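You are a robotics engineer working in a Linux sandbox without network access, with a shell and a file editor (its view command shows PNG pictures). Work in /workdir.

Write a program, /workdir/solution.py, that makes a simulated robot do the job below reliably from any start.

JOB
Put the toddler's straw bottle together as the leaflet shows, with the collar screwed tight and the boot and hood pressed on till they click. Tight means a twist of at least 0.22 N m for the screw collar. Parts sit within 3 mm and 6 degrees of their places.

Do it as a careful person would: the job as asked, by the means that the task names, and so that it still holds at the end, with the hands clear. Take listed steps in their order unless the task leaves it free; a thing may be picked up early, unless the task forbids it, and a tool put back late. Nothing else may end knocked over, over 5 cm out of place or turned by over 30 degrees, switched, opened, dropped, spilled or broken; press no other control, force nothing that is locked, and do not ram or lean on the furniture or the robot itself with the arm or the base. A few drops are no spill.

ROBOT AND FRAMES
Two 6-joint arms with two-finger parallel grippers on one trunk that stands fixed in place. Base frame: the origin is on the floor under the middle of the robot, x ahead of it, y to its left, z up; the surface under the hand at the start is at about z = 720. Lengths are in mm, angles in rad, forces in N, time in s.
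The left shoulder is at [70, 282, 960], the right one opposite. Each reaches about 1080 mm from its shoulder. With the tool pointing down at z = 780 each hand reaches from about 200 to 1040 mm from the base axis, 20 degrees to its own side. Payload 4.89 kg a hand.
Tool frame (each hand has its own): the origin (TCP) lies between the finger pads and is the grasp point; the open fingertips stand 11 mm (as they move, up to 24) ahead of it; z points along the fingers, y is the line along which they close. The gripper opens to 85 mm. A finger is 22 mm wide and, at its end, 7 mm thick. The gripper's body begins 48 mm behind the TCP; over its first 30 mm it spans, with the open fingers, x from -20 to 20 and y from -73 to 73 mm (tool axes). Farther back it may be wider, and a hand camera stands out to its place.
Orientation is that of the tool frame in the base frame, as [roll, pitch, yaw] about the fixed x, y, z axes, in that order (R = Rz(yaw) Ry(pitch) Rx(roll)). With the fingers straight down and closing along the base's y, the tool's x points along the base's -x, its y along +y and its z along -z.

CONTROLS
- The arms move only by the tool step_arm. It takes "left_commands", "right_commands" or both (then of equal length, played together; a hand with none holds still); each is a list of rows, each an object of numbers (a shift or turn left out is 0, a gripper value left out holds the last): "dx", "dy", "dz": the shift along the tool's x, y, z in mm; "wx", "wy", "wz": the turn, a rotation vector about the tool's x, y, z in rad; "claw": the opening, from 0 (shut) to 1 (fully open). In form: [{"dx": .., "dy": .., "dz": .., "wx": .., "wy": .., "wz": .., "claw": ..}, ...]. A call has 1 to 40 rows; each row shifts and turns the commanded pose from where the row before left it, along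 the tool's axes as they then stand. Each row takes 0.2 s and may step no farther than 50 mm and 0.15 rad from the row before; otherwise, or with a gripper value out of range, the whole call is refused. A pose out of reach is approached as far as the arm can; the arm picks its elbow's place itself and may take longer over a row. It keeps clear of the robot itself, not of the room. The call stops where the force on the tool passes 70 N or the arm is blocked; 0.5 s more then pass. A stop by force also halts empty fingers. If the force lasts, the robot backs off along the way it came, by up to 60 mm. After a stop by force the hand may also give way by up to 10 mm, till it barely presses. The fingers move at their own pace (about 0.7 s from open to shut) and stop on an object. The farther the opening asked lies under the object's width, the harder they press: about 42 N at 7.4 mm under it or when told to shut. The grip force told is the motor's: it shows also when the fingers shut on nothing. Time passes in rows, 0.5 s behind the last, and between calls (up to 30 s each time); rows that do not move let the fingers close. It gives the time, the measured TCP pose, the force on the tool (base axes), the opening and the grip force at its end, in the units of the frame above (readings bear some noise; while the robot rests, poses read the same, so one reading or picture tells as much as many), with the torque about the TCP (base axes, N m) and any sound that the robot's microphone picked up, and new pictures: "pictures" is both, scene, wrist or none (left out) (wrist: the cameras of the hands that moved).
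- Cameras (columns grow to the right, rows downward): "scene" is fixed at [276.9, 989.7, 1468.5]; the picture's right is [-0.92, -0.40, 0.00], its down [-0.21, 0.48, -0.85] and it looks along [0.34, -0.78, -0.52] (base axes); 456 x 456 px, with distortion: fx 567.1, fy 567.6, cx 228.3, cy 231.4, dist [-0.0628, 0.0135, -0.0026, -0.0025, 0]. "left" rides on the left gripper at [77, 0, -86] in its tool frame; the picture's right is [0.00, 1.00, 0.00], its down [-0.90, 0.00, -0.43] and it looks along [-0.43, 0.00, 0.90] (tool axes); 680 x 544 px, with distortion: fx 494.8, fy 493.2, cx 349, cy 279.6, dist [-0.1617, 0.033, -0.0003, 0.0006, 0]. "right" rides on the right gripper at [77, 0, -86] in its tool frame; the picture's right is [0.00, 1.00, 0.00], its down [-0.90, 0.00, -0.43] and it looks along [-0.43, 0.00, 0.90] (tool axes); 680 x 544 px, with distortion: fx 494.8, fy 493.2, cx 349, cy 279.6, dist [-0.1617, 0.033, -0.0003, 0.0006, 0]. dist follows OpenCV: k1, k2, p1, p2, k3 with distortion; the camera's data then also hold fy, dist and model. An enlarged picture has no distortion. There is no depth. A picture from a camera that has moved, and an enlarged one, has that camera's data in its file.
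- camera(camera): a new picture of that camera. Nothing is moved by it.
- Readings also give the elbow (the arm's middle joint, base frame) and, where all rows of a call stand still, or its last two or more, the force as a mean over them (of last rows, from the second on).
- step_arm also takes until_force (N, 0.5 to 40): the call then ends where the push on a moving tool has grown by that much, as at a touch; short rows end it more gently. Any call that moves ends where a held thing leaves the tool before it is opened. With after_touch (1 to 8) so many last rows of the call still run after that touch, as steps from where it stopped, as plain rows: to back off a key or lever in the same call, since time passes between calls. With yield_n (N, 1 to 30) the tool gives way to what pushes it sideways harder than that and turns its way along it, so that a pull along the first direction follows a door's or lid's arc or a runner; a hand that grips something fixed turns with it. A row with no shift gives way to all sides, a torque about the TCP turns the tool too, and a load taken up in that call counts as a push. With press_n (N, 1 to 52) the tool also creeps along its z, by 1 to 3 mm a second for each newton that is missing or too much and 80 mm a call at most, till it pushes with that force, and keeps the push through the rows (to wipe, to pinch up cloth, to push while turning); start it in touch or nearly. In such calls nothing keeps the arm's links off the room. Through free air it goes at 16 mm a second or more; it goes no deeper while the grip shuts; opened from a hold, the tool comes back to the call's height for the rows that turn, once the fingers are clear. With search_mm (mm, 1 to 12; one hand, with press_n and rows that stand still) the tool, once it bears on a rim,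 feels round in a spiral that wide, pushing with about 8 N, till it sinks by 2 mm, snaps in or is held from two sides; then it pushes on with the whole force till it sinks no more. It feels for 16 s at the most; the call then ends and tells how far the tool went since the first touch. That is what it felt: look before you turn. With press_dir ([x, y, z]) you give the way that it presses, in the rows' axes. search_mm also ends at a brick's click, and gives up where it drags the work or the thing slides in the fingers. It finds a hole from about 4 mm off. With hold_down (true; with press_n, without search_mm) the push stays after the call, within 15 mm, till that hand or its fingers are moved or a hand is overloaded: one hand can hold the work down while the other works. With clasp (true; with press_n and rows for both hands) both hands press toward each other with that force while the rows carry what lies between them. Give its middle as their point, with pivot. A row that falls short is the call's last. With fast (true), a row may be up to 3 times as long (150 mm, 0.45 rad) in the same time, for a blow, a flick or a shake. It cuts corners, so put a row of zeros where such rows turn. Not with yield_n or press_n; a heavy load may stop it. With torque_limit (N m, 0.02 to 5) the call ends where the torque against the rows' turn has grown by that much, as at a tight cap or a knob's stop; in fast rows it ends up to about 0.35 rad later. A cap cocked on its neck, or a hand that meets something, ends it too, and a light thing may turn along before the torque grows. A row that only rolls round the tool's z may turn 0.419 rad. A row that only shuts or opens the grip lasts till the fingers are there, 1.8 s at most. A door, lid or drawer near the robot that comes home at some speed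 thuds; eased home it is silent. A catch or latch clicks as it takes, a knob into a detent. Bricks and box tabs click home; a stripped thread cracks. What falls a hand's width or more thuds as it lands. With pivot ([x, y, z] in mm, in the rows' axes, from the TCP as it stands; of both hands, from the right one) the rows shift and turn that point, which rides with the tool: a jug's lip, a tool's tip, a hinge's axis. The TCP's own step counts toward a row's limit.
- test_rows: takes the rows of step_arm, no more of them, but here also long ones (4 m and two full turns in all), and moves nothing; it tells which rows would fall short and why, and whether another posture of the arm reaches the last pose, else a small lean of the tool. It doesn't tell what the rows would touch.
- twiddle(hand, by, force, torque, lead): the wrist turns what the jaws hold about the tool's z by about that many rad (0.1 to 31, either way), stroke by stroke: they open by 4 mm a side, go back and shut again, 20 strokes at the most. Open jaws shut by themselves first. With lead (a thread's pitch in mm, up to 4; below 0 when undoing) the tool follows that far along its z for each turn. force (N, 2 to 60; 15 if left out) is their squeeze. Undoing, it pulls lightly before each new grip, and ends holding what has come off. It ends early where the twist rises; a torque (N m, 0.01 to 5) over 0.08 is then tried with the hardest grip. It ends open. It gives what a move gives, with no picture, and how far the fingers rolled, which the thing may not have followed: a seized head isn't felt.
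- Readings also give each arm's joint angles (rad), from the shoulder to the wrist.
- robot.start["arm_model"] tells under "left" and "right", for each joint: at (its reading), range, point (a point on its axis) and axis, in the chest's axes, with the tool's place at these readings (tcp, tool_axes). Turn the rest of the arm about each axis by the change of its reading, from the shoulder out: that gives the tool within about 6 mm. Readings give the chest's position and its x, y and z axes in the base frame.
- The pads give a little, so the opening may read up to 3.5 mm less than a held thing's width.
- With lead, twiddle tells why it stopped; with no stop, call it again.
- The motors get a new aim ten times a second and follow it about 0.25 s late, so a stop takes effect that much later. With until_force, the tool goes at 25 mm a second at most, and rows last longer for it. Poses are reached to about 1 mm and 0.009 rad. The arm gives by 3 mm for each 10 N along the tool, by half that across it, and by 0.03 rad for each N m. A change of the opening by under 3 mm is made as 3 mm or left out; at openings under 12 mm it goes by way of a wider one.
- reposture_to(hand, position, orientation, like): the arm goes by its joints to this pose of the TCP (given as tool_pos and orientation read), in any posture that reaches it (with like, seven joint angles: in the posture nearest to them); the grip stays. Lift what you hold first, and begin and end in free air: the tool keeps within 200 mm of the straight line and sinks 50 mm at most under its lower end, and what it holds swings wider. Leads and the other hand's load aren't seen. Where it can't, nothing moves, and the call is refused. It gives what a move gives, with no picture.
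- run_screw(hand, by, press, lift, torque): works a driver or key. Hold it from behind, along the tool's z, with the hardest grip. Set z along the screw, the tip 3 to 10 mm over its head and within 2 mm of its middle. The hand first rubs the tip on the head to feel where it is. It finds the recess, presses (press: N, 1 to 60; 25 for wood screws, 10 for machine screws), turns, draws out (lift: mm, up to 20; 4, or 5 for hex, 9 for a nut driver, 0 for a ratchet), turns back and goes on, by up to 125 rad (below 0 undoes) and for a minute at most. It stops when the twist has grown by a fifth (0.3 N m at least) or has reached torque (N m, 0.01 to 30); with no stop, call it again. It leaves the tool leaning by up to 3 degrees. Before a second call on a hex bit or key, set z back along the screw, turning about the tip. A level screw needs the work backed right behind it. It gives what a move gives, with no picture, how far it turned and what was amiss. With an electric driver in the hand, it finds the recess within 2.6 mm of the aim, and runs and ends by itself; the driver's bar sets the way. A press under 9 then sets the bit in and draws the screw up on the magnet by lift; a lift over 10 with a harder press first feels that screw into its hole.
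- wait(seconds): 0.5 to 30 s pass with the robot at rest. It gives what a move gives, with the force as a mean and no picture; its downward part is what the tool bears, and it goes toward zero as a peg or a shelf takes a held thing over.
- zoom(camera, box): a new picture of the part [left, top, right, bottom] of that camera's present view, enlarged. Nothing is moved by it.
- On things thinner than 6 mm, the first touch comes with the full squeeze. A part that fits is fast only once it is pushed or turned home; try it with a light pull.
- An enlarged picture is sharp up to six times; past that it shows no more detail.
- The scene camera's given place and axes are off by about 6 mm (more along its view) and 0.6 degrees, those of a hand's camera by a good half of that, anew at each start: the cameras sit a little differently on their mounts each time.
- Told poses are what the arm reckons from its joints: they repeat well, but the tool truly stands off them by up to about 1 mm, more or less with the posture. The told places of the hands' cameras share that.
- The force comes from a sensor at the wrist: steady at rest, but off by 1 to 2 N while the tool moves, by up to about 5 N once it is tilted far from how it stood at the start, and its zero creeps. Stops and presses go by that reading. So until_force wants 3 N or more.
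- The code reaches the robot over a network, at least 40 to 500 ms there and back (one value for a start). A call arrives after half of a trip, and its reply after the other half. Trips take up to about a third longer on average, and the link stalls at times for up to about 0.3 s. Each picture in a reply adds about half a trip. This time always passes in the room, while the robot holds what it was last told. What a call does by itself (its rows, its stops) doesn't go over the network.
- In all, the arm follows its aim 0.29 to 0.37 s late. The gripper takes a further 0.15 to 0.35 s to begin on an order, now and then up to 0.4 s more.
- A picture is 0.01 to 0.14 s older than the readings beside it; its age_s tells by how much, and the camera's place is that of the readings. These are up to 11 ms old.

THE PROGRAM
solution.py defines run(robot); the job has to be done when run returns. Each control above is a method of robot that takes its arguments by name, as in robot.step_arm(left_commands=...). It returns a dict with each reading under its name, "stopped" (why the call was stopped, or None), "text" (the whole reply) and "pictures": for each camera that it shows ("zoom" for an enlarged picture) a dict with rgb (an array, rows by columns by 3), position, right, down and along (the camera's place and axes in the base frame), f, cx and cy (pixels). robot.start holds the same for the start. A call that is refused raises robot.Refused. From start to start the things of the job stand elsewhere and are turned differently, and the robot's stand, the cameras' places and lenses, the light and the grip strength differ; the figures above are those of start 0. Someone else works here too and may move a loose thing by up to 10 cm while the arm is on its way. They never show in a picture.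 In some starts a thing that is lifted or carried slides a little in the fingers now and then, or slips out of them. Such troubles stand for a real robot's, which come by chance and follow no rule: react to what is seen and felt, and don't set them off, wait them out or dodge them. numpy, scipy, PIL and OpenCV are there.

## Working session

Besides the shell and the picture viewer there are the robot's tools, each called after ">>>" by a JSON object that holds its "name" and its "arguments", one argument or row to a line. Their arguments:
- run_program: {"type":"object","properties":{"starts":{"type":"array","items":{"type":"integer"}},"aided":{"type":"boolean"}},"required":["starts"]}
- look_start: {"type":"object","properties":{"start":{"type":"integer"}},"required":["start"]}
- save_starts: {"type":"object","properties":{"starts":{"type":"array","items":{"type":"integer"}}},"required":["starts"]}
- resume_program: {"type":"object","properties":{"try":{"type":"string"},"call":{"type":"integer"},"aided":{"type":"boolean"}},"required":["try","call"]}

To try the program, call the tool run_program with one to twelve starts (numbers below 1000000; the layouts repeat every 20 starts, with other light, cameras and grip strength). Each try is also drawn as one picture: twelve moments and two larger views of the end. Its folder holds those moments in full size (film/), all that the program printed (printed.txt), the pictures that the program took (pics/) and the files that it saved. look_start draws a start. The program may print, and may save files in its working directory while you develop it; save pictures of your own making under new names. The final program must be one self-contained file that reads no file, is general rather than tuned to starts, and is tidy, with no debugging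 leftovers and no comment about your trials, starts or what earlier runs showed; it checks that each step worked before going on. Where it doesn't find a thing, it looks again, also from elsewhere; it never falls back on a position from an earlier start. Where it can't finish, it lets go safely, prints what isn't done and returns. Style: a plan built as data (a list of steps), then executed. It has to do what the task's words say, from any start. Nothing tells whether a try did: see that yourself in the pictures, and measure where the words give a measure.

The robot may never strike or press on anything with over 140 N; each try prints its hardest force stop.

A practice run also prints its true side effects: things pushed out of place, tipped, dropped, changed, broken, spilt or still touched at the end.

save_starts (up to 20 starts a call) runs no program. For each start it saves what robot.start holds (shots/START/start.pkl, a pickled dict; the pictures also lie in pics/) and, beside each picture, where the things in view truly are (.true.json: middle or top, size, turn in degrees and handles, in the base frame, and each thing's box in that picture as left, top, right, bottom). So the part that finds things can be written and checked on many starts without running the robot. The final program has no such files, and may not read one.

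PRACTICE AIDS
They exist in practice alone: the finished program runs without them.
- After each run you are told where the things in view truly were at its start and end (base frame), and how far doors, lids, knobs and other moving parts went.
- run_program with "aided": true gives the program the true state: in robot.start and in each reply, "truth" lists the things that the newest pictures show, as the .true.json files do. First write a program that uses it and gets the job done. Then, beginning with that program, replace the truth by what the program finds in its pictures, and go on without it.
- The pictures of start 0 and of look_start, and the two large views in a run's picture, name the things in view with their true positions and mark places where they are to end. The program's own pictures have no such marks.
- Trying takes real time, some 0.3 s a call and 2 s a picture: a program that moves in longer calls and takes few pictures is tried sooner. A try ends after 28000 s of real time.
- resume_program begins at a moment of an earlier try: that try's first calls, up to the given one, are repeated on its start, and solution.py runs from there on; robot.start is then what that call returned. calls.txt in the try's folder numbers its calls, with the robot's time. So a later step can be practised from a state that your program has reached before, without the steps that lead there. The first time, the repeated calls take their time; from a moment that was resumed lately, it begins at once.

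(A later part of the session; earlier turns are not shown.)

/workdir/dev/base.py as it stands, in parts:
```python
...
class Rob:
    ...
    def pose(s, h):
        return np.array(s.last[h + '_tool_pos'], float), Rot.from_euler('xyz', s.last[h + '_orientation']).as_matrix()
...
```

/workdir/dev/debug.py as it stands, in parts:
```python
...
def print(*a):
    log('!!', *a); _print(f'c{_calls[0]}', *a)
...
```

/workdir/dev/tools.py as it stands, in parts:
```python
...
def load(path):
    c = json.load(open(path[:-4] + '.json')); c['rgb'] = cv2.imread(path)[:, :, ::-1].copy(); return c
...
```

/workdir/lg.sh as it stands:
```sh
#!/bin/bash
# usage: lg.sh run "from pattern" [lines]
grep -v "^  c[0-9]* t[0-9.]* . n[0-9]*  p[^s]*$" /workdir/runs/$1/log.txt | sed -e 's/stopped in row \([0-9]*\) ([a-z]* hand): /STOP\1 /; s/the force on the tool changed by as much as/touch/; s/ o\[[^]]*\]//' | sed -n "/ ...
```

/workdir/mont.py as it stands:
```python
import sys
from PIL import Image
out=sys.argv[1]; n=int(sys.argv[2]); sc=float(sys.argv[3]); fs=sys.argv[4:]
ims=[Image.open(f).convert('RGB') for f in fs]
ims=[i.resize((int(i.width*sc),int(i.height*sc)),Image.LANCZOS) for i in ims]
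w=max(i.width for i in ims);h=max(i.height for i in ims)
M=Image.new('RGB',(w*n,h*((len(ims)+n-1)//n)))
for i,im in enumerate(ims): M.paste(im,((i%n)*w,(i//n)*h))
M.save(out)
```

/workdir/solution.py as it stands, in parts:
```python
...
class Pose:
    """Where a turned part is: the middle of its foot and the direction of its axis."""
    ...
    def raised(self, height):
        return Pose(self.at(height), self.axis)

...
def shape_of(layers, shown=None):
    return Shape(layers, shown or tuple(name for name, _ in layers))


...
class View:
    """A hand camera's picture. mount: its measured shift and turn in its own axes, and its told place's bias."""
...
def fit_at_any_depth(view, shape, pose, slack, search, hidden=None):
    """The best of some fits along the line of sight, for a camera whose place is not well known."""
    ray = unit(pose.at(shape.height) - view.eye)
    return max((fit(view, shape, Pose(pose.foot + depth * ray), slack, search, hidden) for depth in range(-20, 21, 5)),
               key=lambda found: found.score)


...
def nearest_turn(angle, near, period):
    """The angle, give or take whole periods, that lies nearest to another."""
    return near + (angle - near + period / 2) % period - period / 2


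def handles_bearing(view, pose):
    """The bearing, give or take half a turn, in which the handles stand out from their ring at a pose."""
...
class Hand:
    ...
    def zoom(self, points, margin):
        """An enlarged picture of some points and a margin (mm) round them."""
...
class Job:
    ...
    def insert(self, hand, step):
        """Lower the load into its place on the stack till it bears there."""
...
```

View /workdir/runs/066_start190/film.png

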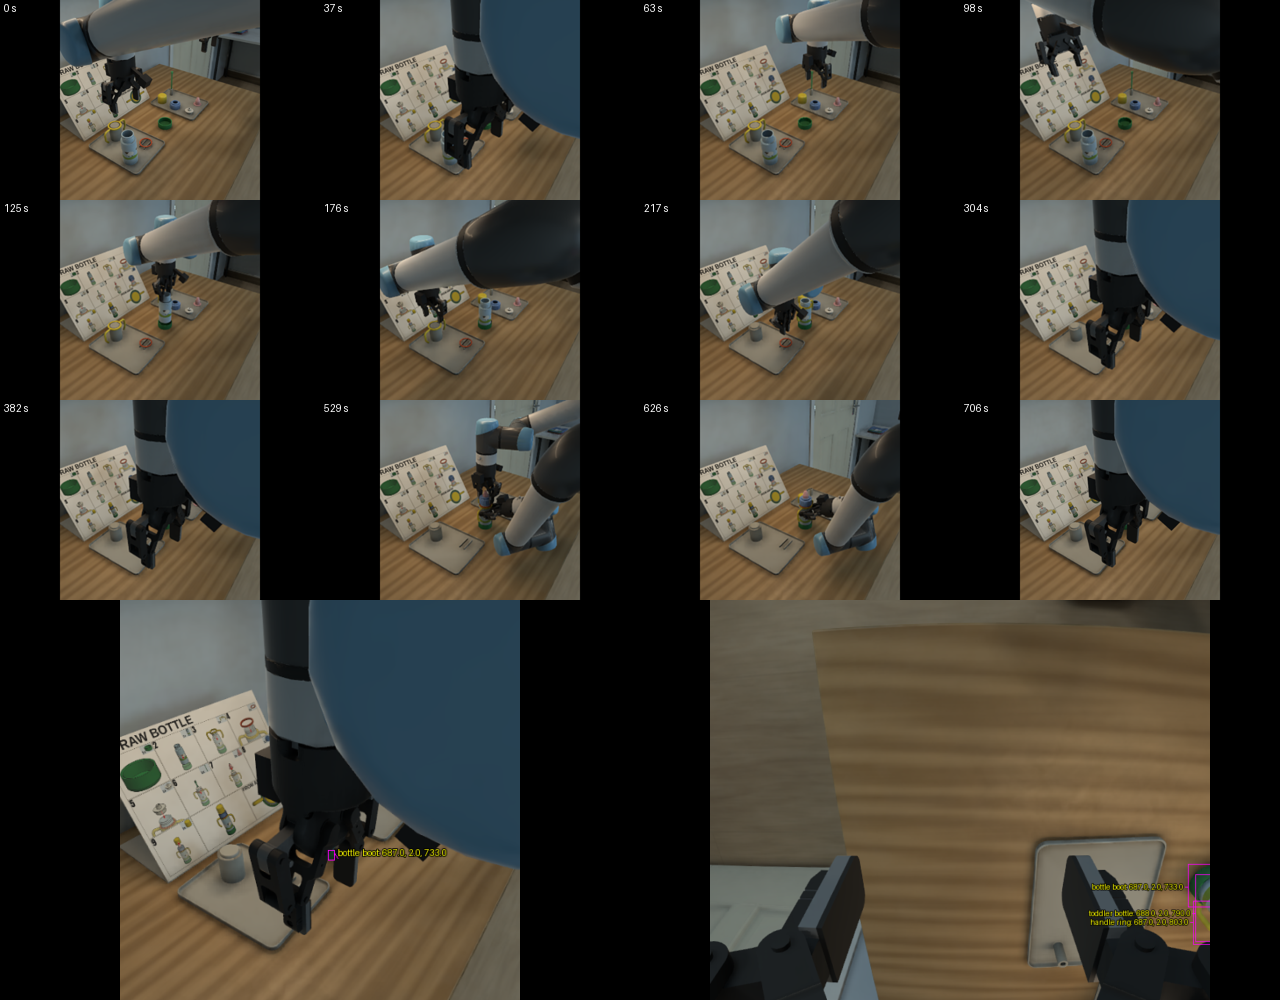

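```bash
cd /workdir; ls runs/066_start190/pics | tail -12; ls runs/066_start190/pics | wc -l; fs=""; for d in runs/066_*; do fs="$fs $(ls $d/pics/*.png | tail -1)"; done; echo $fs; python mont.py /tmp/ends.png 4 0.45 $fs
```

```text
438_zoom.json
438_zoom.png
441_zoom.json
441_zoom.png
442_zoom.json
442_zoom.png
449_zoom.json
449_zoom.png
452_zoom.json
452_zoom.png
463_zoom.json
463_zoom.png
190
runs/066_start180/pics/437_zoom.png runs/066_start181/pics/439_zoom.png runs/066_start182/pics/445_zoom.png runs/066_start183/pics/465_zoom.png runs/066_start184/pics/442_zoom.png runs/066_start185/pics/444_zoom.png runs/066_start186/pics/444_zoom.png runs/066_start187/pics/464_zoom.png runs/066_start188/pics/447_zoom.png runs/066_start189/pics/460_zoom.png runs/066_start190/pics/463_zoom.png runs/066_start191/pics/444_zoom.png
```

View /tmp/ends.png

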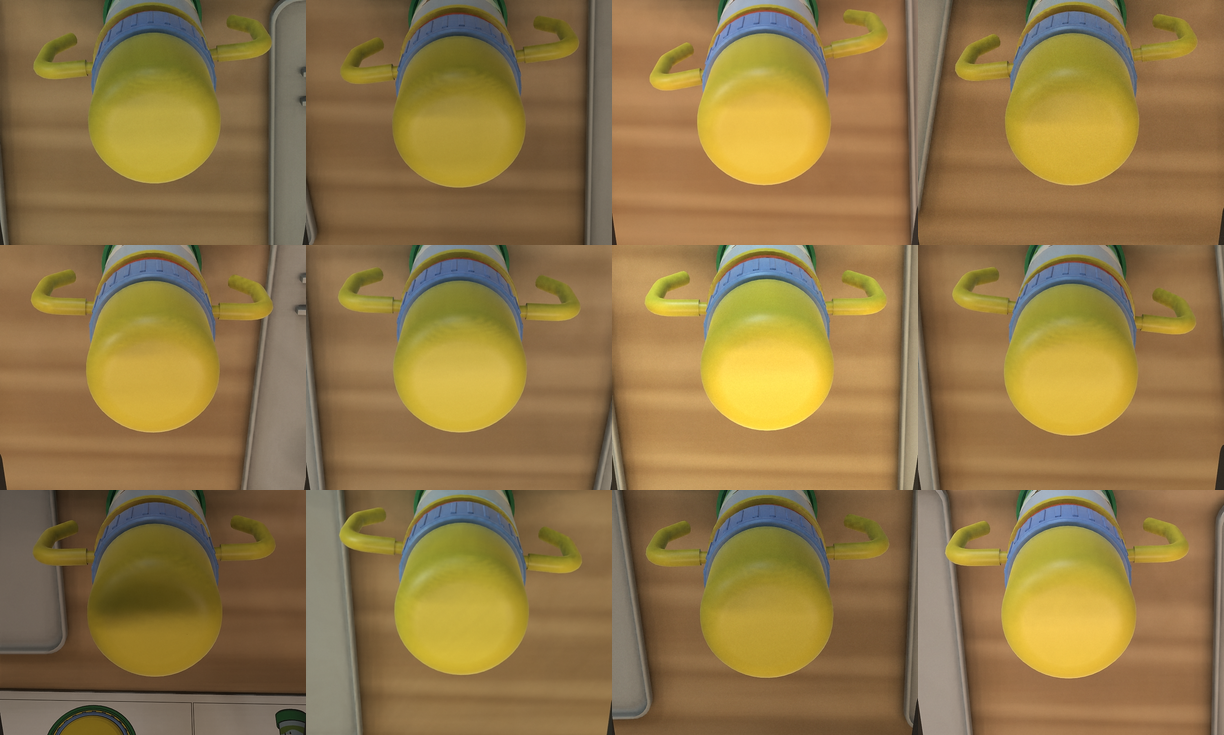

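```bash
cd /workdir; python - <<'E'
import glob,json,numpy as np
for f in sorted(glob.glob('runs/066_start183/pics/*.json')):
    d=json.load(open(f)); n=int(f.split('/')[-1][:3])
    if 200<n<330: print(f.split('/')[-1], np.round(d['position']))
E
```

```text
208_zoom.json [ 696.   36. 1025.]
213_zoom.json [ 695.   76. 1012.]
220_zoom.json [ 579. -120.  912.]
232_zoom.json [ 668.  -42. 1033.]
233_zoom.json [ 668.  -42. 1033.]
236_zoom.json [655. -62. 993.]
237_zoom.json [655. -62. 993.]
245_zoom.json [ 657.  -60. 1027.]
248_zoom.json [ 708. -250. 1028.]
258_zoom.json [ 645.    3. 1160.]
259_zoom.json [ 645.    3. 1160.]
263_zoom.json [ 620.    4. 1122.]
264_zoom.json [ 620.    4. 1122.]
271_zoom.json [ 621.    2. 1038.]
276_zoom.json [ 554. -206.  928.]
284_zoom.json [ 556. -207.  929.]
288_right.json [ 568. -207. 1166.]
289_zoom.json [ 568. -207. 1166.]
292_zoom.json [ 648. -215.  928.]
304_zoom.json [ 650.  -22. 1046.]
305_zoom.json [ 650.  -22. 1046.]
308_zoom.json [ 628.  -36. 1006.]
309_zoom.json [ 628.  -36. 1006.]
317_zoom.json [ 632.  -33. 1059.]
321_zoom.json [ 657. -141.  919.]
```

>>> {"name": "run_program", "arguments": {
  "starts": [192,193,194,195,196,197,198,199]
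}}

```text
start 192: the program ran to its end; ended at 711 s after 429 calls; force stops 0; side effects: none; picture: runs/067_start192/film.png
truly, at the start (base frame, mm): bottle boot middle [597.0, 79.0, 733.0], turned 151.0 degrees; handle ring middle [766.0, 291.0, 760.0], turned -77.0 degrees; neck ring middle [652.0, 228.0, 734.0], turned 13.0 degrees; straw disc middle [616.0, -75.0, 736.0], turned 3.0 degrees; valve straw middle [781.0, -156.0, 795.0], turned 3.0 degrees; drinking spout middle [621.0, -164.0, 745.0], turned 3.0 degrees; toddler bottle middle [631.0, 321.0, 789.0], turned -77.0 degrees; screw collar middle [696.0, -70.0, 740.0], turned 3.0 degrees; spout hood middle [778.0, -71.0, 745.0], turned 3.0 degrees; lid parts tray middle [698.0, -115.0, 742.0], turned -87.0 degrees; straw bottle tray middle [700.0, 286.0, 756.0], turned -77.0 degrees; straw bottle leaflet middle [960.0, 92.0, 853.0], turned -90.0 degrees
truly, at the end (base frame, mm): bottle boot middle [598.0, 79.0, 733.0], turned 150.0 degrees; handle ring middle [598.0, 79.0, 803.0], turned -69.0 degrees; neck ring middle [598.0, 79.0, 837.0], turned 13.0 degrees; straw disc middle [598.0, 80.0, 856.0], turned 3.0 degrees; toddler bottle middle [598.0, 79.0, 790.0], turned -79.0 degrees; screw collar middle [598.0, 79.0, 855.0], turned -4.0 degrees; spout hood middle [598.0, 79.0, 887.0], turned 3.0 degrees; straw bottle tray middle [700.0, 286.0, 756.0], turned -77.0 degrees
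Trouble with the step 'put the collar on': the fingers did not shut on the collar.
The bottle is put together.

start 193: the program ran to its end; ended at 682 s after 414 calls; force stops 0; side effects: none; picture: runs/067_start193/film.png
truly, at the start (base frame, mm): bottle boot middle [704.0, -21.0, 733.0], turned 38.0 degrees; handle ring middle [813.0, 208.0, 760.0], turned -82.0 degrees; neck ring middle [694.0, 157.0, 734.0], turned 8.0 degrees; straw disc middle [657.0, -168.0, 736.0], turned 3.0 degrees; valve straw middle [822.0, -249.0, 795.0], turned 3.0 degrees; drinking spout middle [663.0, -258.0, 745.0], turned 3.0 degrees; toddler bottle middle [681.0, 251.0, 789.0], turned -82.0 degrees; screw collar middle [737.0, -164.0, 740.0], turned 3.0 degrees; spout hood middle [819.0, -164.0, 745.0], turned 3.0 degrees; straw bottle tray middle [747.0, 209.0, 756.0], turned -82.0 degrees; lid parts tray middle [740.0, -208.0, 742.0], turned -87.0 degrees; straw bottle leaflet middle [998.0, 107.0, 853.0], turned -90.0 degrees
truly, at the end (base frame, mm): bottle boot middle [706.0, -21.0, 733.0], turned 37.0 degrees; handle ring middle [706.0, -20.0, 803.0], turned -79.0 degrees; neck ring middle [706.0, -21.0, 837.0], turned 5.0 degrees; toddler bottle middle [706.0, -21.0, 790.0], turned -82.0 degrees; screw collar middle [706.0, -21.0, 855.0], turned -4.0 degrees; spout hood middle [706.0, -21.0, 886.0], turned 3.0 degrees
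Trouble with the step 'put the disc in': the fingers did not shut on the disc.
The bottle is put together.

start 194: the program ran to its end; ended at 688 s after 403 calls; force stops 0; side effects: none; picture: runs/067_start194/film.png
truly, at the start (base frame, mm): bottle boot middle [658.0, -21.0, 733.0], turned -171.0 degrees; handle ring middle [809.0, 208.0, 760.0], turned -89.0 degrees; neck ring middle [685.0, 171.0, 734.0], turned 1.0 degrees; straw disc middle [669.0, -141.0, 736.0], turned -6.0 degrees; valve straw middle [820.0, -247.0, 795.0], turned -6.0 degrees; drinking spout middle [661.0, -231.0, 745.0], turned -6.0 degrees; toddler bottle middle [683.0, 265.0, 789.0], turned -89.0 degrees; screw collar middle [749.0, -149.0, 740.0], turned -6.0 degrees; spout hood middle [830.0, -162.0, 745.0], turned -6.0 degrees; lid parts tray middle [745.0, -194.0, 742.0], turned -96.0 degrees; straw bottle tray middle [744.0, 217.0, 756.0], turned -89.0 degrees; straw bottle leaflet middle [1007.0, -49.0, 853.0], turned -87.0 degrees
truly, at the end (base frame, mm): bottle boot middle [657.0, -21.0, 733.0], turned -173.0 degrees; handle ring middle [656.0, -20.0, 803.0], turned -90.0 degrees; neck ring middle [657.0, -21.0, 837.0], turned 2.0 degrees; straw disc middle [657.0, -22.0, 855.0], turned -3.0 degrees; toddler bottle middle [657.0, -21.0, 790.0], turned -90.0 degrees; screw collar middle [657.0, -21.0, 855.0], turned -13.0 degrees; spout hood middle [657.0, -21.0, 886.0], turned -6.0 degrees
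The bottle is put together.

start 195: the program ran to its end; ended at 579 s after 401 calls; force stops 0; side effects: none; picture: runs/067_start195/film.png
truly, at the start (base frame, mm): bottle boot middle [743.0, 33.0, 733.0], turned 166.0 degrees; handle ring middle [879.0, 262.0, 760.0], turned -85.0 degrees; neck ring middle [758.0, 216.0, 734.0], turned 5.0 degrees; straw disc middle [714.0, -117.0, 736.0], turned -2.0 degrees; valve straw middle [871.0, -213.0, 795.0], turned -2.0 degrees; drinking spout middle [711.0, -207.0, 745.0], turned -2.0 degrees; toddler bottle middle [749.0, 311.0, 789.0], turned -85.0 degrees; screw collar middle [794.0, -120.0, 740.0], turned -2.0 degrees; spout hood middle [876.0, -128.0, 745.0], turned -2.0 degrees; straw bottle tray middle [813.0, 266.0, 756.0], turned -85.0 degrees; lid parts tray middle [792.0, -165.0, 742.0], turned -92.0 degrees
truly, at the end (base frame, mm): bottle boot middle [744.0, 32.0, 733.0], turned 164.0 degrees; handle ring middle [744.0, 32.0, 803.0], turned -84.0 degrees; neck ring middle [744.0, 32.0, 837.0], turned 3.0 degrees; straw disc middle [744.0, 31.0, 856.0], turned -5.0 degrees; toddler bottle middle [744.0, 32.0, 790.0], turned -85.0 degrees; screw collar middle [744.0, 32.0, 855.0], turned -10.0 degrees; spout hood middle [744.0, 32.0, 887.0], turned -2.0 degrees
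The bottle is put together.

start 196: the program ran to its end; ended at 779 s after 417 calls; force stops 0; side effects: none; picture: runs/067_start196/film.png
truly, at the start (base frame, mm): bottle boot middle [654.0, 14.0, 733.0], turned 162.0 degrees; handle ring middle [816.0, 188.0, 760.0], turned -85.0 degrees; neck ring middle [694.0, 142.0, 734.0], turned 5.0 degrees; straw disc middle [665.0, -160.0, 736.0], turned 8.0 degrees; valve straw middle [836.0, -227.0, 795.0], turned 8.0 degrees; drinking spout middle [678.0, -249.0, 745.0], turned 8.0 degrees; toddler bottle middle [686.0, 237.0, 789.0], turned -85.0 degrees; screw collar middle [744.0, -149.0, 740.0], turned 8.0 degrees; spout hood middle [826.0, -142.0, 745.0], turned 8.0 degrees; straw bottle tray middle [750.0, 192.0, 756.0], turned -85.0 degrees; lid parts tray middle [751.0, -193.0, 742.0], turned -82.0 degrees
truly, at the end (base frame, mm): bottle boot middle [655.0, 15.0, 733.0], turned 162.0 degrees; handle ring middle [655.0, 16.0, 803.0], turned -86.0 degrees; neck ring middle [655.0, 15.0, 837.0], turned 4.0 degrees; toddler bottle middle [655.0, 15.0, 790.0], turned -85.0 degrees; screw collar middle [655.0, 15.0, 855.0], turned 2.0 degrees; spout hood middle [655.0, 15.0, 886.0], turned 8.0 degrees
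Trouble with the step 'put the neck ring on': the ring hung on the neck.
The bottle is put together.

start 197: the program ran to its end; ended at 599 s after 400 calls; force stops 0; side effects: none; picture: runs/067_start197/film.png
truly, at the start (base frame, mm): bottle boot middle [727.0, 10.0, 733.0], turned 11.0 degrees; handle ring middle [835.0, 195.0, 760.0], turned -89.0 degrees; neck ring middle [710.0, 158.0, 734.0], turned 1.0 degrees; straw disc middle [654.0, -120.0, 736.0], turned -9.0 degrees; valve straw middle [798.0, -235.0, 795.0], turned -9.0 degrees; drinking spout middle [640.0, -209.0, 745.0], turned -9.0 degrees; toddler bottle middle [709.0, 253.0, 789.0], turned -89.0 degrees; screw collar middle [733.0, -133.0, 740.0], turned -9.0 degrees; spout hood middle [814.0, -151.0, 745.0], turned -9.0 degrees; straw bottle tray middle [770.0, 204.0, 756.0], turned -89.0 degrees; lid parts tray middle [726.0, -177.0, 742.0], turned -99.0 degrees
truly, at the end (base frame, mm): bottle boot middle [727.0, 11.0, 733.0], turned 11.0 degrees; handle ring middle [728.0, 12.0, 803.0], turned -94.0 degrees; neck ring middle [728.0, 11.0, 837.0], turned 2.0 degrees; straw disc middle [728.0, 11.0, 856.0], turned -12.0 degrees; toddler bottle middle [727.0, 11.0, 790.0], turned -89.0 degrees; screw collar middle [727.0, 11.0, 855.0], turned -15.0 degrees; spout hood middle [727.0, 11.0, 887.0], turned -10.0 degrees
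The bottle is put together.

start 198: the program ran to its end; ended at 613 s after 396 calls; force stops 0; side effects: none; picture: runs/067_start198/film.png
truly, at the start (base frame, mm): bottle boot middle [649.0, 68.0, 733.0], turned -148.0 degrees; handle ring middle [813.0, 237.0, 760.0], turned -88.0 degrees; neck ring middle [689.0, 197.0, 734.0], turned 2.0 degrees; straw disc middle [654.0, -94.0, 736.0], turned 0.0 degrees; valve straw middle [815.0, -182.0, 795.0], turned 0.0 degrees; drinking spout middle [655.0, -184.0, 745.0], turned 0.0 degrees; toddler bottle middle [686.0, 292.0, 789.0], turned -88.0 degrees; screw collar middle [734.0, -93.0, 740.0], turned 0.0 degrees; spout hood middle [816.0, -97.0, 745.0], turned 0.0 degrees; straw bottle tray middle [748.0, 245.0, 756.0], turned -88.0 degrees; lid parts tray middle [735.0, -138.0, 742.0], turned -90.0 degrees
truly, at the end (base frame, mm): bottle boot middle [648.0, 69.0, 733.0], turned -148.0 degrees; handle ring middle [647.0, 69.0, 803.0], turned -86.0 degrees; neck ring middle [648.0, 69.0, 837.0], turned 2.0 degrees; straw disc middle [648.0, 69.0, 856.0], turned 2.0 degrees; toddler bottle middle [648.0, 69.0, 790.0], turned -88.0 degrees; screw collar middle [648.0, 69.0, 855.0], turned -7.0 degrees; spout hood middle [648.0, 69.0, 887.0], turned 0.0 degrees
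The bottle is put together.

start 199: the program ran to its end; ended at 591 s after 395 calls; force stops 0; side effects: none; picture: runs/067_start199/film.png
truly, at the start (base frame, mm): bottle boot middle [607.0, 87.0, 733.0], turned 34.0 degrees; handle ring middle [770.0, 279.0, 760.0], turned -83.0 degrees; neck ring middle [651.0, 228.0, 734.0], turned 7.0 degrees; straw disc middle [612.0, -63.0, 736.0], turned 3.0 degrees; valve straw middle [777.0, -145.0, 795.0], turned 3.0 degrees; drinking spout middle [617.0, -153.0, 745.0], turned 3.0 degrees; toddler bottle middle [638.0, 323.0, 789.0], turned -83.0 degrees; screw collar middle [692.0, -59.0, 740.0], turned 3.0 degrees; spout hood middle [774.0, -60.0, 745.0], turned 3.0 degrees; straw bottle tray middle [704.0, 281.0, 756.0], turned -83.0 degrees; lid parts tray middle [694.0, -104.0, 742.0], turned -87.0 degrees
truly, at the end (base frame, mm): bottle boot middle [608.0, 87.0, 733.0], turned 33.0 degrees; handle ring middle [609.0, 88.0, 803.0], turned -83.0 degrees; neck ring middle [608.0, 87.0, 837.0], turned 9.0 degrees; straw disc middle [607.0, 87.0, 856.0], turned 3.0 degrees; toddler bottle middle [608.0, 87.0, 790.0], turned -82.0 degrees; screw collar middle [608.0, 87.0, 855.0], turned -3.0 degrees; spout hood middle [608.0, 87.0, 887.0], turned 3.0 degrees
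The bottle is put together.
```

```bash
cd /workdir; cmp runs/067_start199/solution.py solution.py && cmp runs/066_start180/solution.py solution.py && echo "same file"; fs=""; for d in runs/067_*; do fs="$fs $(ls $d/pics/*.png | tail -1)"; done; python mont.py /tmp/ends2.png 4 0.45 $fs
python - <<'E'
import glob,json,numpy as np
for r in ('067_start192','067_start193'):
    print(r)
    for f in sorted(glob.glob(f'runs/{r}/pics/*.json')):
        d=json.load(open(f)); n=int(f.split('/')[-1][:3])
        if 185<n<370 and (d['position'][2]<960 or 'right' in f.split('/')[-1]): print('  ',f.split('/')[-1], np.round(d['position']))
E
```

```text
same file
067_start192
   186_zoom.json [575. 229. 896.]
   234_zoom.json [538. -76. 912.]
   290_zoom.json [ 542. -166.  929.]
   317_zoom.json [618. -71. 918.]
   326_zoom.json [618. -72. 919.]
   329_right.json [ 632.  -72. 1165.]
   333_zoom.json [551. -72. 919.]
067_start193
   216_zoom.json [ 579. -168.  911.]
   224_zoom.json [ 580. -167.  912.]
   228_right.json [ 591. -168. 1166.]
   232_zoom.json [ 639. -218.  911.]
   287_zoom.json [ 584. -257.  927.]
   314_zoom.json [ 658. -162.  919.]
   350_zoom.json [521. -58. 777.]
```

View /tmp/ends2.png

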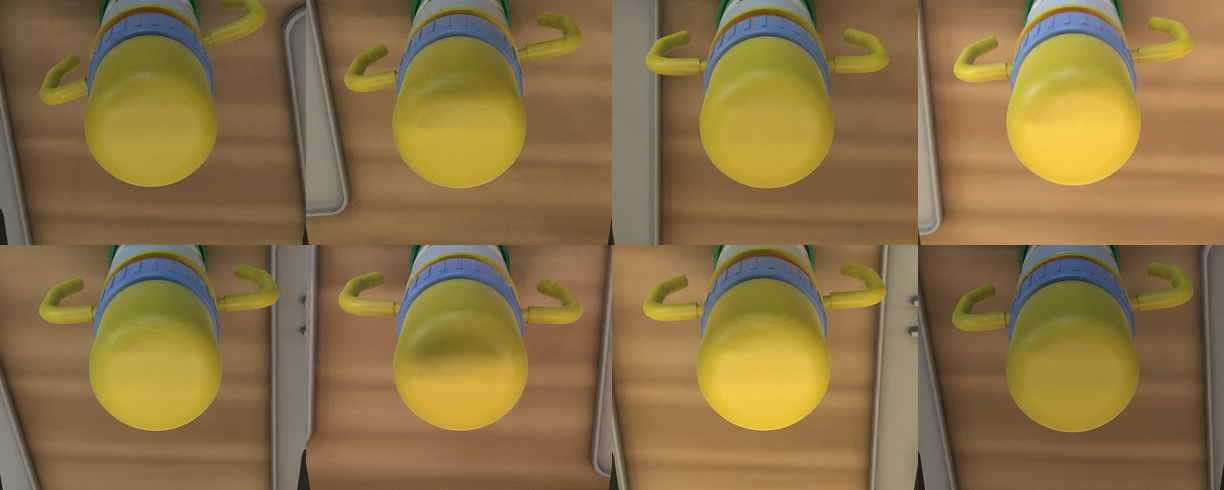

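```bash
cd /workdir; a=runs/066_start183/pics; b=runs/067_start192/pics; c=runs/067_start193/pics; python mont.py /tmp/miss.png 3 0.55 $a/276_zoom.png $a/284_zoom.png $a/288_right.png $b/317_zoom.png $b/326_zoom.png $b/329_right.png $c/216_zoom.png $c/224_zoom.png $c/228_right.png
python - <<'E'
import glob,json,numpy as np
for f in sorted(glob.glob('runs/067_start192/pics/*.json')):
    d=json.load(open(f)); n=int(f.split('/')[-1][:3])
    if 95<n<232 or n>345: print(f.split('/')[-1], np.round(d['position']), end=' | ')
E
```

```text
099_zoom.json [ 544.   80. 1010.] | 100_zoom.json [ 544.   80. 1010.] | 104_zoom.json [519.  81. 969.] | 105_zoom.json [519.  81. 969.] | 116_zoom.json [ 542.   80. 1010.] | 117_zoom.json [ 542.   81. 1010.] | 121_zoom.json [520.  81. 973.] | 122_zoom.json [520.  81. 973.] | 130_zoom.json [ 523.   80. 1012.] | 133_zoom.json [ 522.   79. 1012.] | 144_zoom.json [ 522.   80. 1010.] | 147_zoom.json [332.  80. 983.] | 152_zoom.json [689. 293. 953.] | 153_zoom.json [689. 292. 953.] | 166_zoom.json [ 608.   29. 1033.] | 167_zoom.json [ 608.   29. 1033.] | 171_zoom.json [613.   6. 971.] | 172_zoom.json [613.   6. 971.] | 180_zoom.json [ 613.    8. 1011.] | 186_zoom.json [575. 229. 896.] | 205_zoom.json [ 620.  130. 1012.] | 206_zoom.json [ 620.  130. 1012.] | 209_zoom.json [618. 152. 976.] | 210_zoom.json [618. 152. 977.] | 222_zoom.json [ 596.  113. 1026.] | 228_zoom.json [ 596.  154. 1012.] | 346_zoom.json [ 550.  102. 1065.] | 349_zoom.json [ 527.  115. 1025.] | 350_zoom.json [ 527.  115. 1025.] | 359_zoom.json [ 529.  114. 1060.] | 363_zoom.json [ 522.   79. 1055.] | 364_zoom.json [ 522.   79. 1055.] | 370_zoom.json [424.  12. 777.] | 376_zoom.json [591.  -0. 966.] | 386_zoom.json [592.   3. 964.] | 396_zoom.json [592.   3. 962.] | 405_zoom.json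 [592.   3. 960.] | 415_zoom.json [592.   2. 958.] | 444_zoom.json [700. -71. 928.] | 454_zoom.json [ 545.   75. 1072.] | 455_zoom.json [ 545.   76. 1072.] | 458_zoom.json [ 520.   77. 1031.] | 459_zoom.json [ 520.   77. 1031.] | 466_zoom.json [ 523.   78. 1068.] | 469_zoom.json [ 521.   78. 1067.] | 478_zoom.json [ 521.   79. 1066.] | 
```

View /tmp/miss.png

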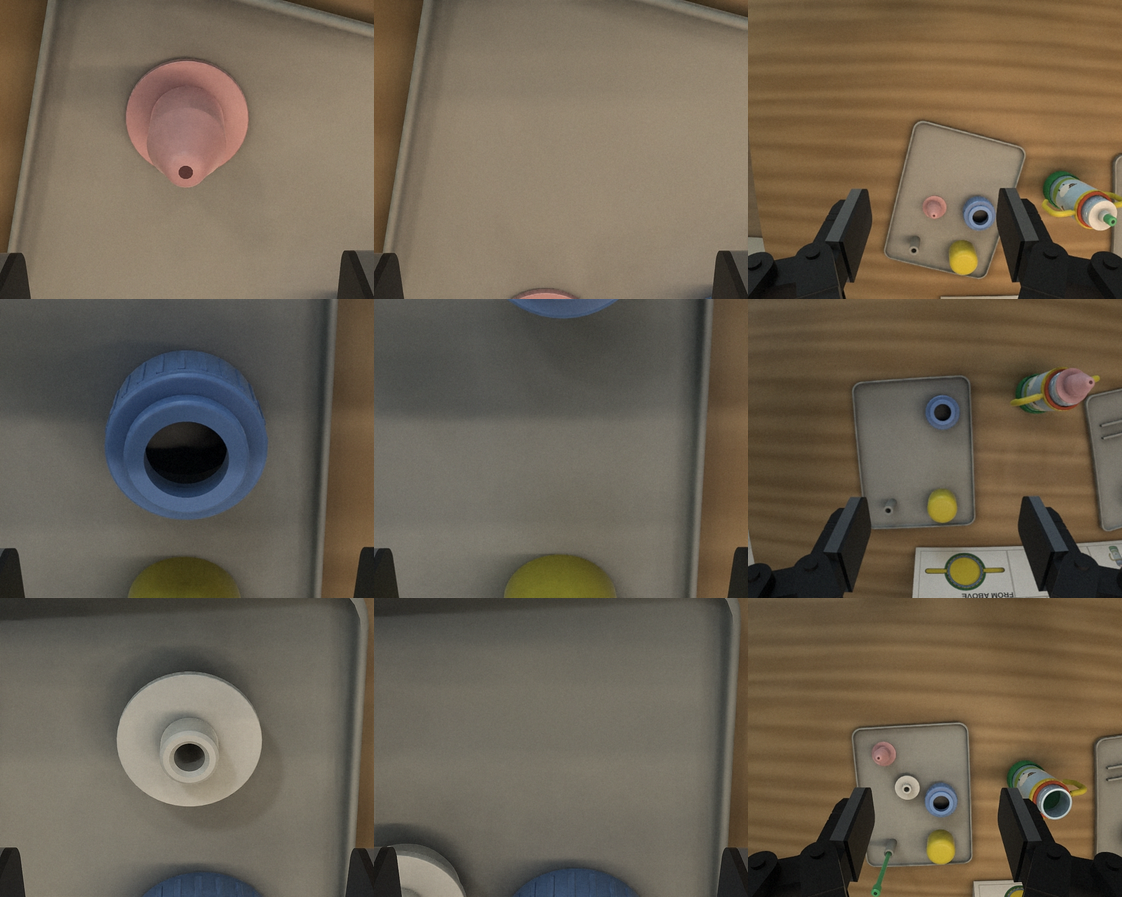

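```bash
cd /workdir; b=runs/067_start192/pics; python mont.py /tmp/h192.png 4 0.45 $b/147_zoom.png $b/153_zoom.png $b/172_zoom.png $b/180_zoom.png $b/210_zoom.png $b/228_zoom.png $b/364_zoom.png $b/370_zoom.png $b/376_zoom.png $b/396_zoom.png $b/415_zoom.png $b/478_zoom.png
grep -h "bearing" runs/065_*/log.txt | head -60; ls dev; ls /tmp/*.png | head -50
```

```text
  print bearing -4.0100391938375886
  handles bearing 88.92011732825878
  handles bearing 84.22022648041543
  print bearing 4.755991093850141
  handles bearing -85.4442481490181
  handles bearing -85.72075989325282
  print bearing 6.251933084881946
  handles bearing -85.22756737744787
  handles bearing -86.86219302878406
  print bearing 6.512134870012552
  handles bearing -84.69784692587028
  handles bearing -83.79611645685632
  print bearing 5.971276898396945
  handles bearing -82.54665861395334
  handles bearing -79.29519310537115
  print bearing 2.638680016463074
  handles bearing -88.1956265961302
  handles bearing -88.39324728936933
  print bearing 3.4632988595516276
  handles bearing -84.3077266780354
  handles bearing -87.68640616526741
  print bearing 2.2355171321811618
  handles bearing -87.34687908311368
  handles bearing 88.28805465660831
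  print bearing 2.8460134863648614
  handles bearing -84.97892996688277
  handles bearing -86.72057698361554
  print bearing 7.05361497692556
  handles bearing -83.4265597734532
  handles bearing -85.89610240207266
  print bearing -5.320591427207797
  handles bearing 86.77246209665154
  handles bearing 85.34948049556549
  print bearing 12.446775011846247
  handles bearing -77.56325145876733
  handles bearing -76.93494854776569
base.py
bundle.pkl
dbg.py
debug.py
e1.py
e2.py
e3.py
e4.py
m0.py
meas.py
p1.py
p2.py
r10.py
r11.py
r12.py
r13.py
r14.py
r15.py
r4.py
r5.py
r6.py
r7.py
r8.py
r9.py
resume.py
t1.py
t2.py
t3.py
t4.py
t5.py
t6.py
t7.py
t8.py
t9.py
tools.py
u1.py
u2.py
vis.py
x1.py
x2.py
x3.py
x4.py
x5.py
/tmp/ends.png
/tmp/ends2.png
/tmp/h192.png
/tmp/m.png
/tmp/miss.png
```

View /tmp/h192.png

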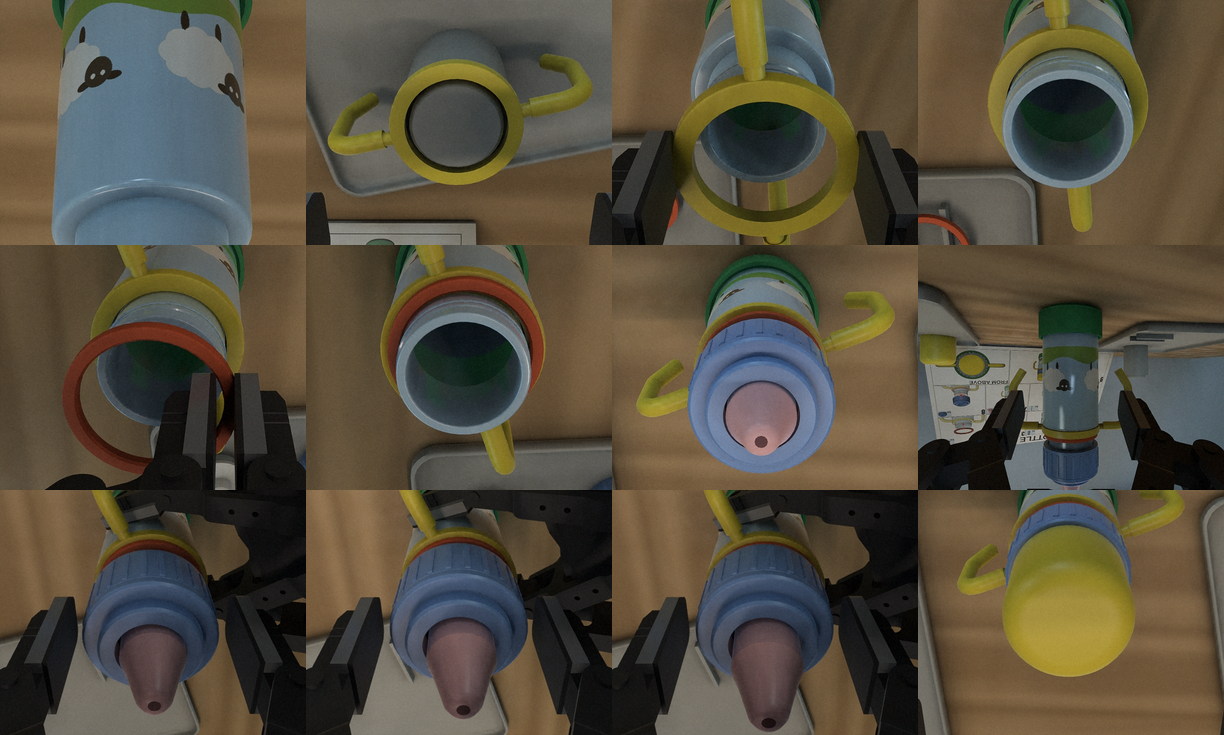

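```bash
cd /workdir; cat > /tmp/hb.py <<'E'
import sys,glob,json,math,numpy as np,cv2
sys.path.insert(0,'/workdir')
import importlib.util
spec=importlib.util.spec_from_file_location('S','/workdir/solution.py'); S=importlib.util.module_from_spec(spec); sys.modules['S']=S; spec.loader.exec_module(S)
T={180:(656,79,-84,-87),181:(680,22,-83,-83),182:(660,25,-78,-80),183:(697,1,-84,-84),184:(613,140,-92,-92),185:(695,55,-94,-94),186:(645,69,-90,-86),188:(740,-39,-89,-84),190:(688,2,-88,-87),191:(644,-19,-89,-84),192:(598,79,-69,-79),193:(706,-21,-79,-82),194:(657,-21,-90,-90),195:(744,32,-84,-85),196:(655,15,-86,-85),197:(727,11,-94,-89),198:(648,69,-86,-88),199:(608,87,-83,-82),187:(701,108,-98,-98),189:(715,93,-97,-92)}
def view(f):
    d=json.load(open(f)); d['rgb']=cv2.imread(f[:-4]+'png')[:,:,::-1]; return S.View(d)
sh=S.shape_of((('boot',0.0),('bottle',5),('handles',109)),('bottle','handles'))
sh2=S.shape_of((('boot',0.0),('bottle',5),('handles',109),('ring',115)),('bottle','ring'))
sh3=S.shape_of((('boot',0.0),('bottle',5),('handles',109),('ring',115),('disc',123),('spout',138),('collar',127)),('collar','spout'))
def one(k):
    x,y,h,b=T[k]; d=glob.glob(f'runs/06[67]_start{k}')[0]; out=[]
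    for f in sorted(glob.glob(d+'/pics/*zoom.json')):
        j=json.load(open(f)); p=np.array(j['position']); n=int(f.split('/')[-1][:3])
        if n<130: continue
        r=np.hypot(p[0]-x,p[1]-y)
        if not(65<r<85): continue
        if 1005<p[2]<1018: shapes=(sh,sh2)
        elif 1050<p[2]<1059 and abs(p[1]-y)<6: shapes=(sh3,)
        else: continue
        v=view(f)
        fs=[S.fit_at_any_depth(v,s,S.Pose([x,y,720]),[5,5,5,.003,.003],6.0) for s in shapes]
        i=int(np.argmax([q.score for q in fs])); q=fs[i]
        if q.score<.72: continue
        try: a=math.degrees(S.nearest_turn(S.handles_bearing(v,q.pose.raised(109)),math.radians(b),math.pi))-b
        except S.Retry: a=float('nan')
        out.append(f"{n}{'HRC'[i if len(shapes)>1 else 2]}:{a:+.1f}")
    return f"{k} end {h-b:+d}  "+' '.join(out)
from multiprocessing import Pool
with Pool(4) as P: print('\n'.join(P.map(one,sorted(T))))
E
python /tmp/hb.py; ./lg.sh 065_start153 "== put the handles" 36
```

```text
180 end +3  159H:+nan 205R:+nan 316C:+3.6 321C:+4.2 322C:+4.1
181 end +0  160H:+nan 211R:+nan 325C:-0.4 326C:-0.2
182 end +2  164H:+nan 214R:+nan 329C:+0.5 330C:+0.4
183 end +0  165H:+nan 213R:+nan 309R:+1.0 350C:+0.8 351C:+0.9
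184 end +0  163H:+nan 210R:+nan 324C:+0.3 325C:+0.2
185 end +0  161H:+nan 209R:+nan 326C:+2.0 327C:+2.0
186 end -4  164H:+nan 214H:+nan 324C:-3.2 328C:-4.0 329C:-4.0
187 end +0  148H:+nan 184H:+nan 231H:+nan 347C:+2.3 348C:+2.3
188 end -5  163H:+nan 211R:+nan 328C:-4.4 329C:-4.3
189 end -5  144R:+nan 180H:+nan 226R:+nan
190 end -1  164R:+nan 228R:-2.1 346C:-0.5 347C:-0.5
191 end -5  162H:+nan 210H:+nan 328C:-5.0 329C:-5.1
192 end +10  130R:+nan 133R:+nan 144R:+nan 180H:+nan 228H:+nan 363C:+9.4 364C:+9.3
193 end +3  163H:+nan 209R:+nan 344C:+2.9 345C:+2.9
194 end +0  165H:+nan 215H:+nan
195 end +1  160H:+nan 211R:+nan 329C:+1.1 330C:+1.0
196 end -1  165H:+nan 225R:+nan 346C:-1.1 350C:-1.4 351C:-1.4
197 end -5  161R:+nan 211R:+nan 327C:-4.1 328C:-4.2
198 end +2  161H:+nan 208R:+nan 323C:+2.0 324C:+2.0
199 end -1  160R:+nan 209R:+nan 320C:-1.4 325C:-1.0 326C:-1.1
== put the handles on (call 107)
  #17 c111 meas handles [812.73 207.67 786.65] dtop [0.03 0.15 0.92] ax [ 8.17 -2.78] sup 0.99 fill 0.99
  handles bearing -82.54665861395334
  c117 t177.4 l n5 {'until_force': 5} p[812.8, 207.4, 805.1] F[0.8, -0.2, 0.4] Mz0.03 w67.6  
  #19 c124 held handles [702.05   3.34 928.59] ax [ 3.48 11.23] in tool [-0.87 -0.52 18.36] [-0.17 -1.76] foot 0.79 sup 0.98 fill 0.96
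  #20 c125 meas bottle [704.07 -22.55 720.83] dtop [ 0.13 -0.02  0.43] ax [2.11 3.42] sup 0.82 fill 0.51
  c127 t194.0 l n7 {'until_force': 4} p[704.1, -22.9, 885.2] F[0.7, 0.2, 0.3] Mz0.01 w54.9  
  #21 c128 held handles [704.37 -22.01 866.82] ax [0.17 4.3 ] in tool [-0.87 -0.5  18.32] [-1.34 -2.03] foot 0.85 sup 0.98 fill 0.96
  #22 c129 meas bottle [704.27 -22.06 720.82] dtop [-0.01  0.06 -0.01] ax [0.5  0.24] sup 0.95 fill 0.56
  c130 t196.1 l n2 {'until_force': 4} p[704.6, -23.1, 877.8] F[0.5, -0.1, 0.1] Mz0.03 w54.9  
  c131 t200.5 l n18 {'until_force': 3.5} p[704.2, -22.9, 848.4] F[0.6, -0.2, 1.1] Mz0.03 w54.9 STOP18 touch  
  #23 c136 insp handles [703.92 -23.11 720.46] dtop [-0.1  -0.   -0.37] ax [2.87 8.83] sup 0.97 fill 0.96
== put the neck ring on (call 136)
  #24 c141 meas ring [693.86 156.23 732.78] dtop [0.79 0.07 1.18] ax [ 1.8  -1.56] sup 0.99 fill 1.00
  c146 t224.9 l n4 {'until_force': 5} p[716.0, 156.0, 760.3] F[0.7, -0.4, 0.7] Mz0.05 w15.5  
  c147 t227.2 l n7 {'until_force': 3} p[716.2, 156.1, 756.1] F[0.5, -0.1, 0.6] Mz0.03 w15.5 STOP7 touch w 
  c151 t232.7 l n5 {'until_force': 3} p[724.4, 155.8, 753.9] F[0.4, 0.3, 0.4] Mz0.02 w15.5  
  #25 c158 held ring [703.8  -48.07 906.97] ax [7.6  2.45] in tool [  0.09 -22.39  20.97] [-5.23  4.32] foot 0.98 sup 0.99 fill 0.96
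  #26 c159 meas bottle [704.37 -21.77 720.52] dtop [-0.3   0.12 -0.31] ax [-3.1  -1.45] sup 0.90 fill 0.48
  c161 t247.2 l n4 {'until_force': 4} p[725.8, -22.2, 890.8] F[0.1, 0.0, 0.5] Mz0.03 w6.8  
  #27 c162 held ring [703.59 -22.64 869.67] ax [-0.36  6.11] in tool [  0.08 -22.38  20.95] [-4.92  4.49] foot 0.98 sup 0.99 fill 0.93
  #28 c163 meas bottle [704.06 -21.76 720.57] dtop [0.02 0.18 0.06] ax [-0.64 -0.23] sup 0.90 fill 0.26
  c164 t249.5 l n3 {'until_force': 4} p[726.2, -21.3, 881.5] F[0.4, -0.7, 0.0] Mz0.04 w6.5  
  c165 t251.1 l n4 {'until_force': 3.5} p[726.7, -21.7, 879.4] F[0.8, -0.1, 1.3] Mz0.02 w6.5 STOP4 touch w 
  POISE lead 3.1 nudges 5 off [-0.48  2.13] up 1.9
  #29 drop seated 0.96 [703.1  -21.81 836.31] askew 0.94 [703.02 -21.6  838.01] [ 0.13 -0.12  0.99]
  #30 c182 insp ring [703.46 -21.11 720.93] dtop [-0.75  0.1   0.41] ax [-2.16 -6.43] sup 0.94 fill 0.92
== put the disc in (call 182)
  #31 c188 meas disc [ 657.7 -168.7  725.3] dtop [0.49 0.1  0.9 ] ax [ 1.7  -1.41] sup 0.97 fill 1.00
  c191 t289.9 r n5 {'until_force': 5} p[658.1, -168.0, 764.3] F[-0.4, 0.1, 0.1] Mz0.01 w27.9  
  #32 c197 held disc [728.15 -21.56 905.03] ax [ 4.24 -5.78] in tool [ 0.31 -0.51 38.82] [-3.53 -4.15] foot 0.93 sup 0.90 fill 0.99
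  #33 c198 meas bottle [704.19 -21.96 721.35] dtop [ 1.19 -0.16  0.84] ax [ 1.51 -0.56] sup 0.92 fill 0.76
  c200 t303.1 r n4 {'until_force': 4} p[704.8, -21.8, 905.3] F[-0.1, -0.5, 0.6] Mz0.0 w16.1  
  #34 c201 held disc [704.75 -22.35 866.35] ax [-4.69 -1.14] in tool [ 0.38 -0.51 38.73] [-1.54 -2.46] foot 1.00 sup 0.86 fill 1.00
  #35 c202 meas bottle [704.2  -22.27 721.38] dtop [-0.15 -0.28  0.03] ax [ 0.3  -0.32] sup 0.94 fill 0.77
  c203 t305.2 r n2 {'until_force': 4} p[704.9, -21.5, 896.8] F[-0.5, -0.3, 0.2] Mz0.0 w16.1  
```

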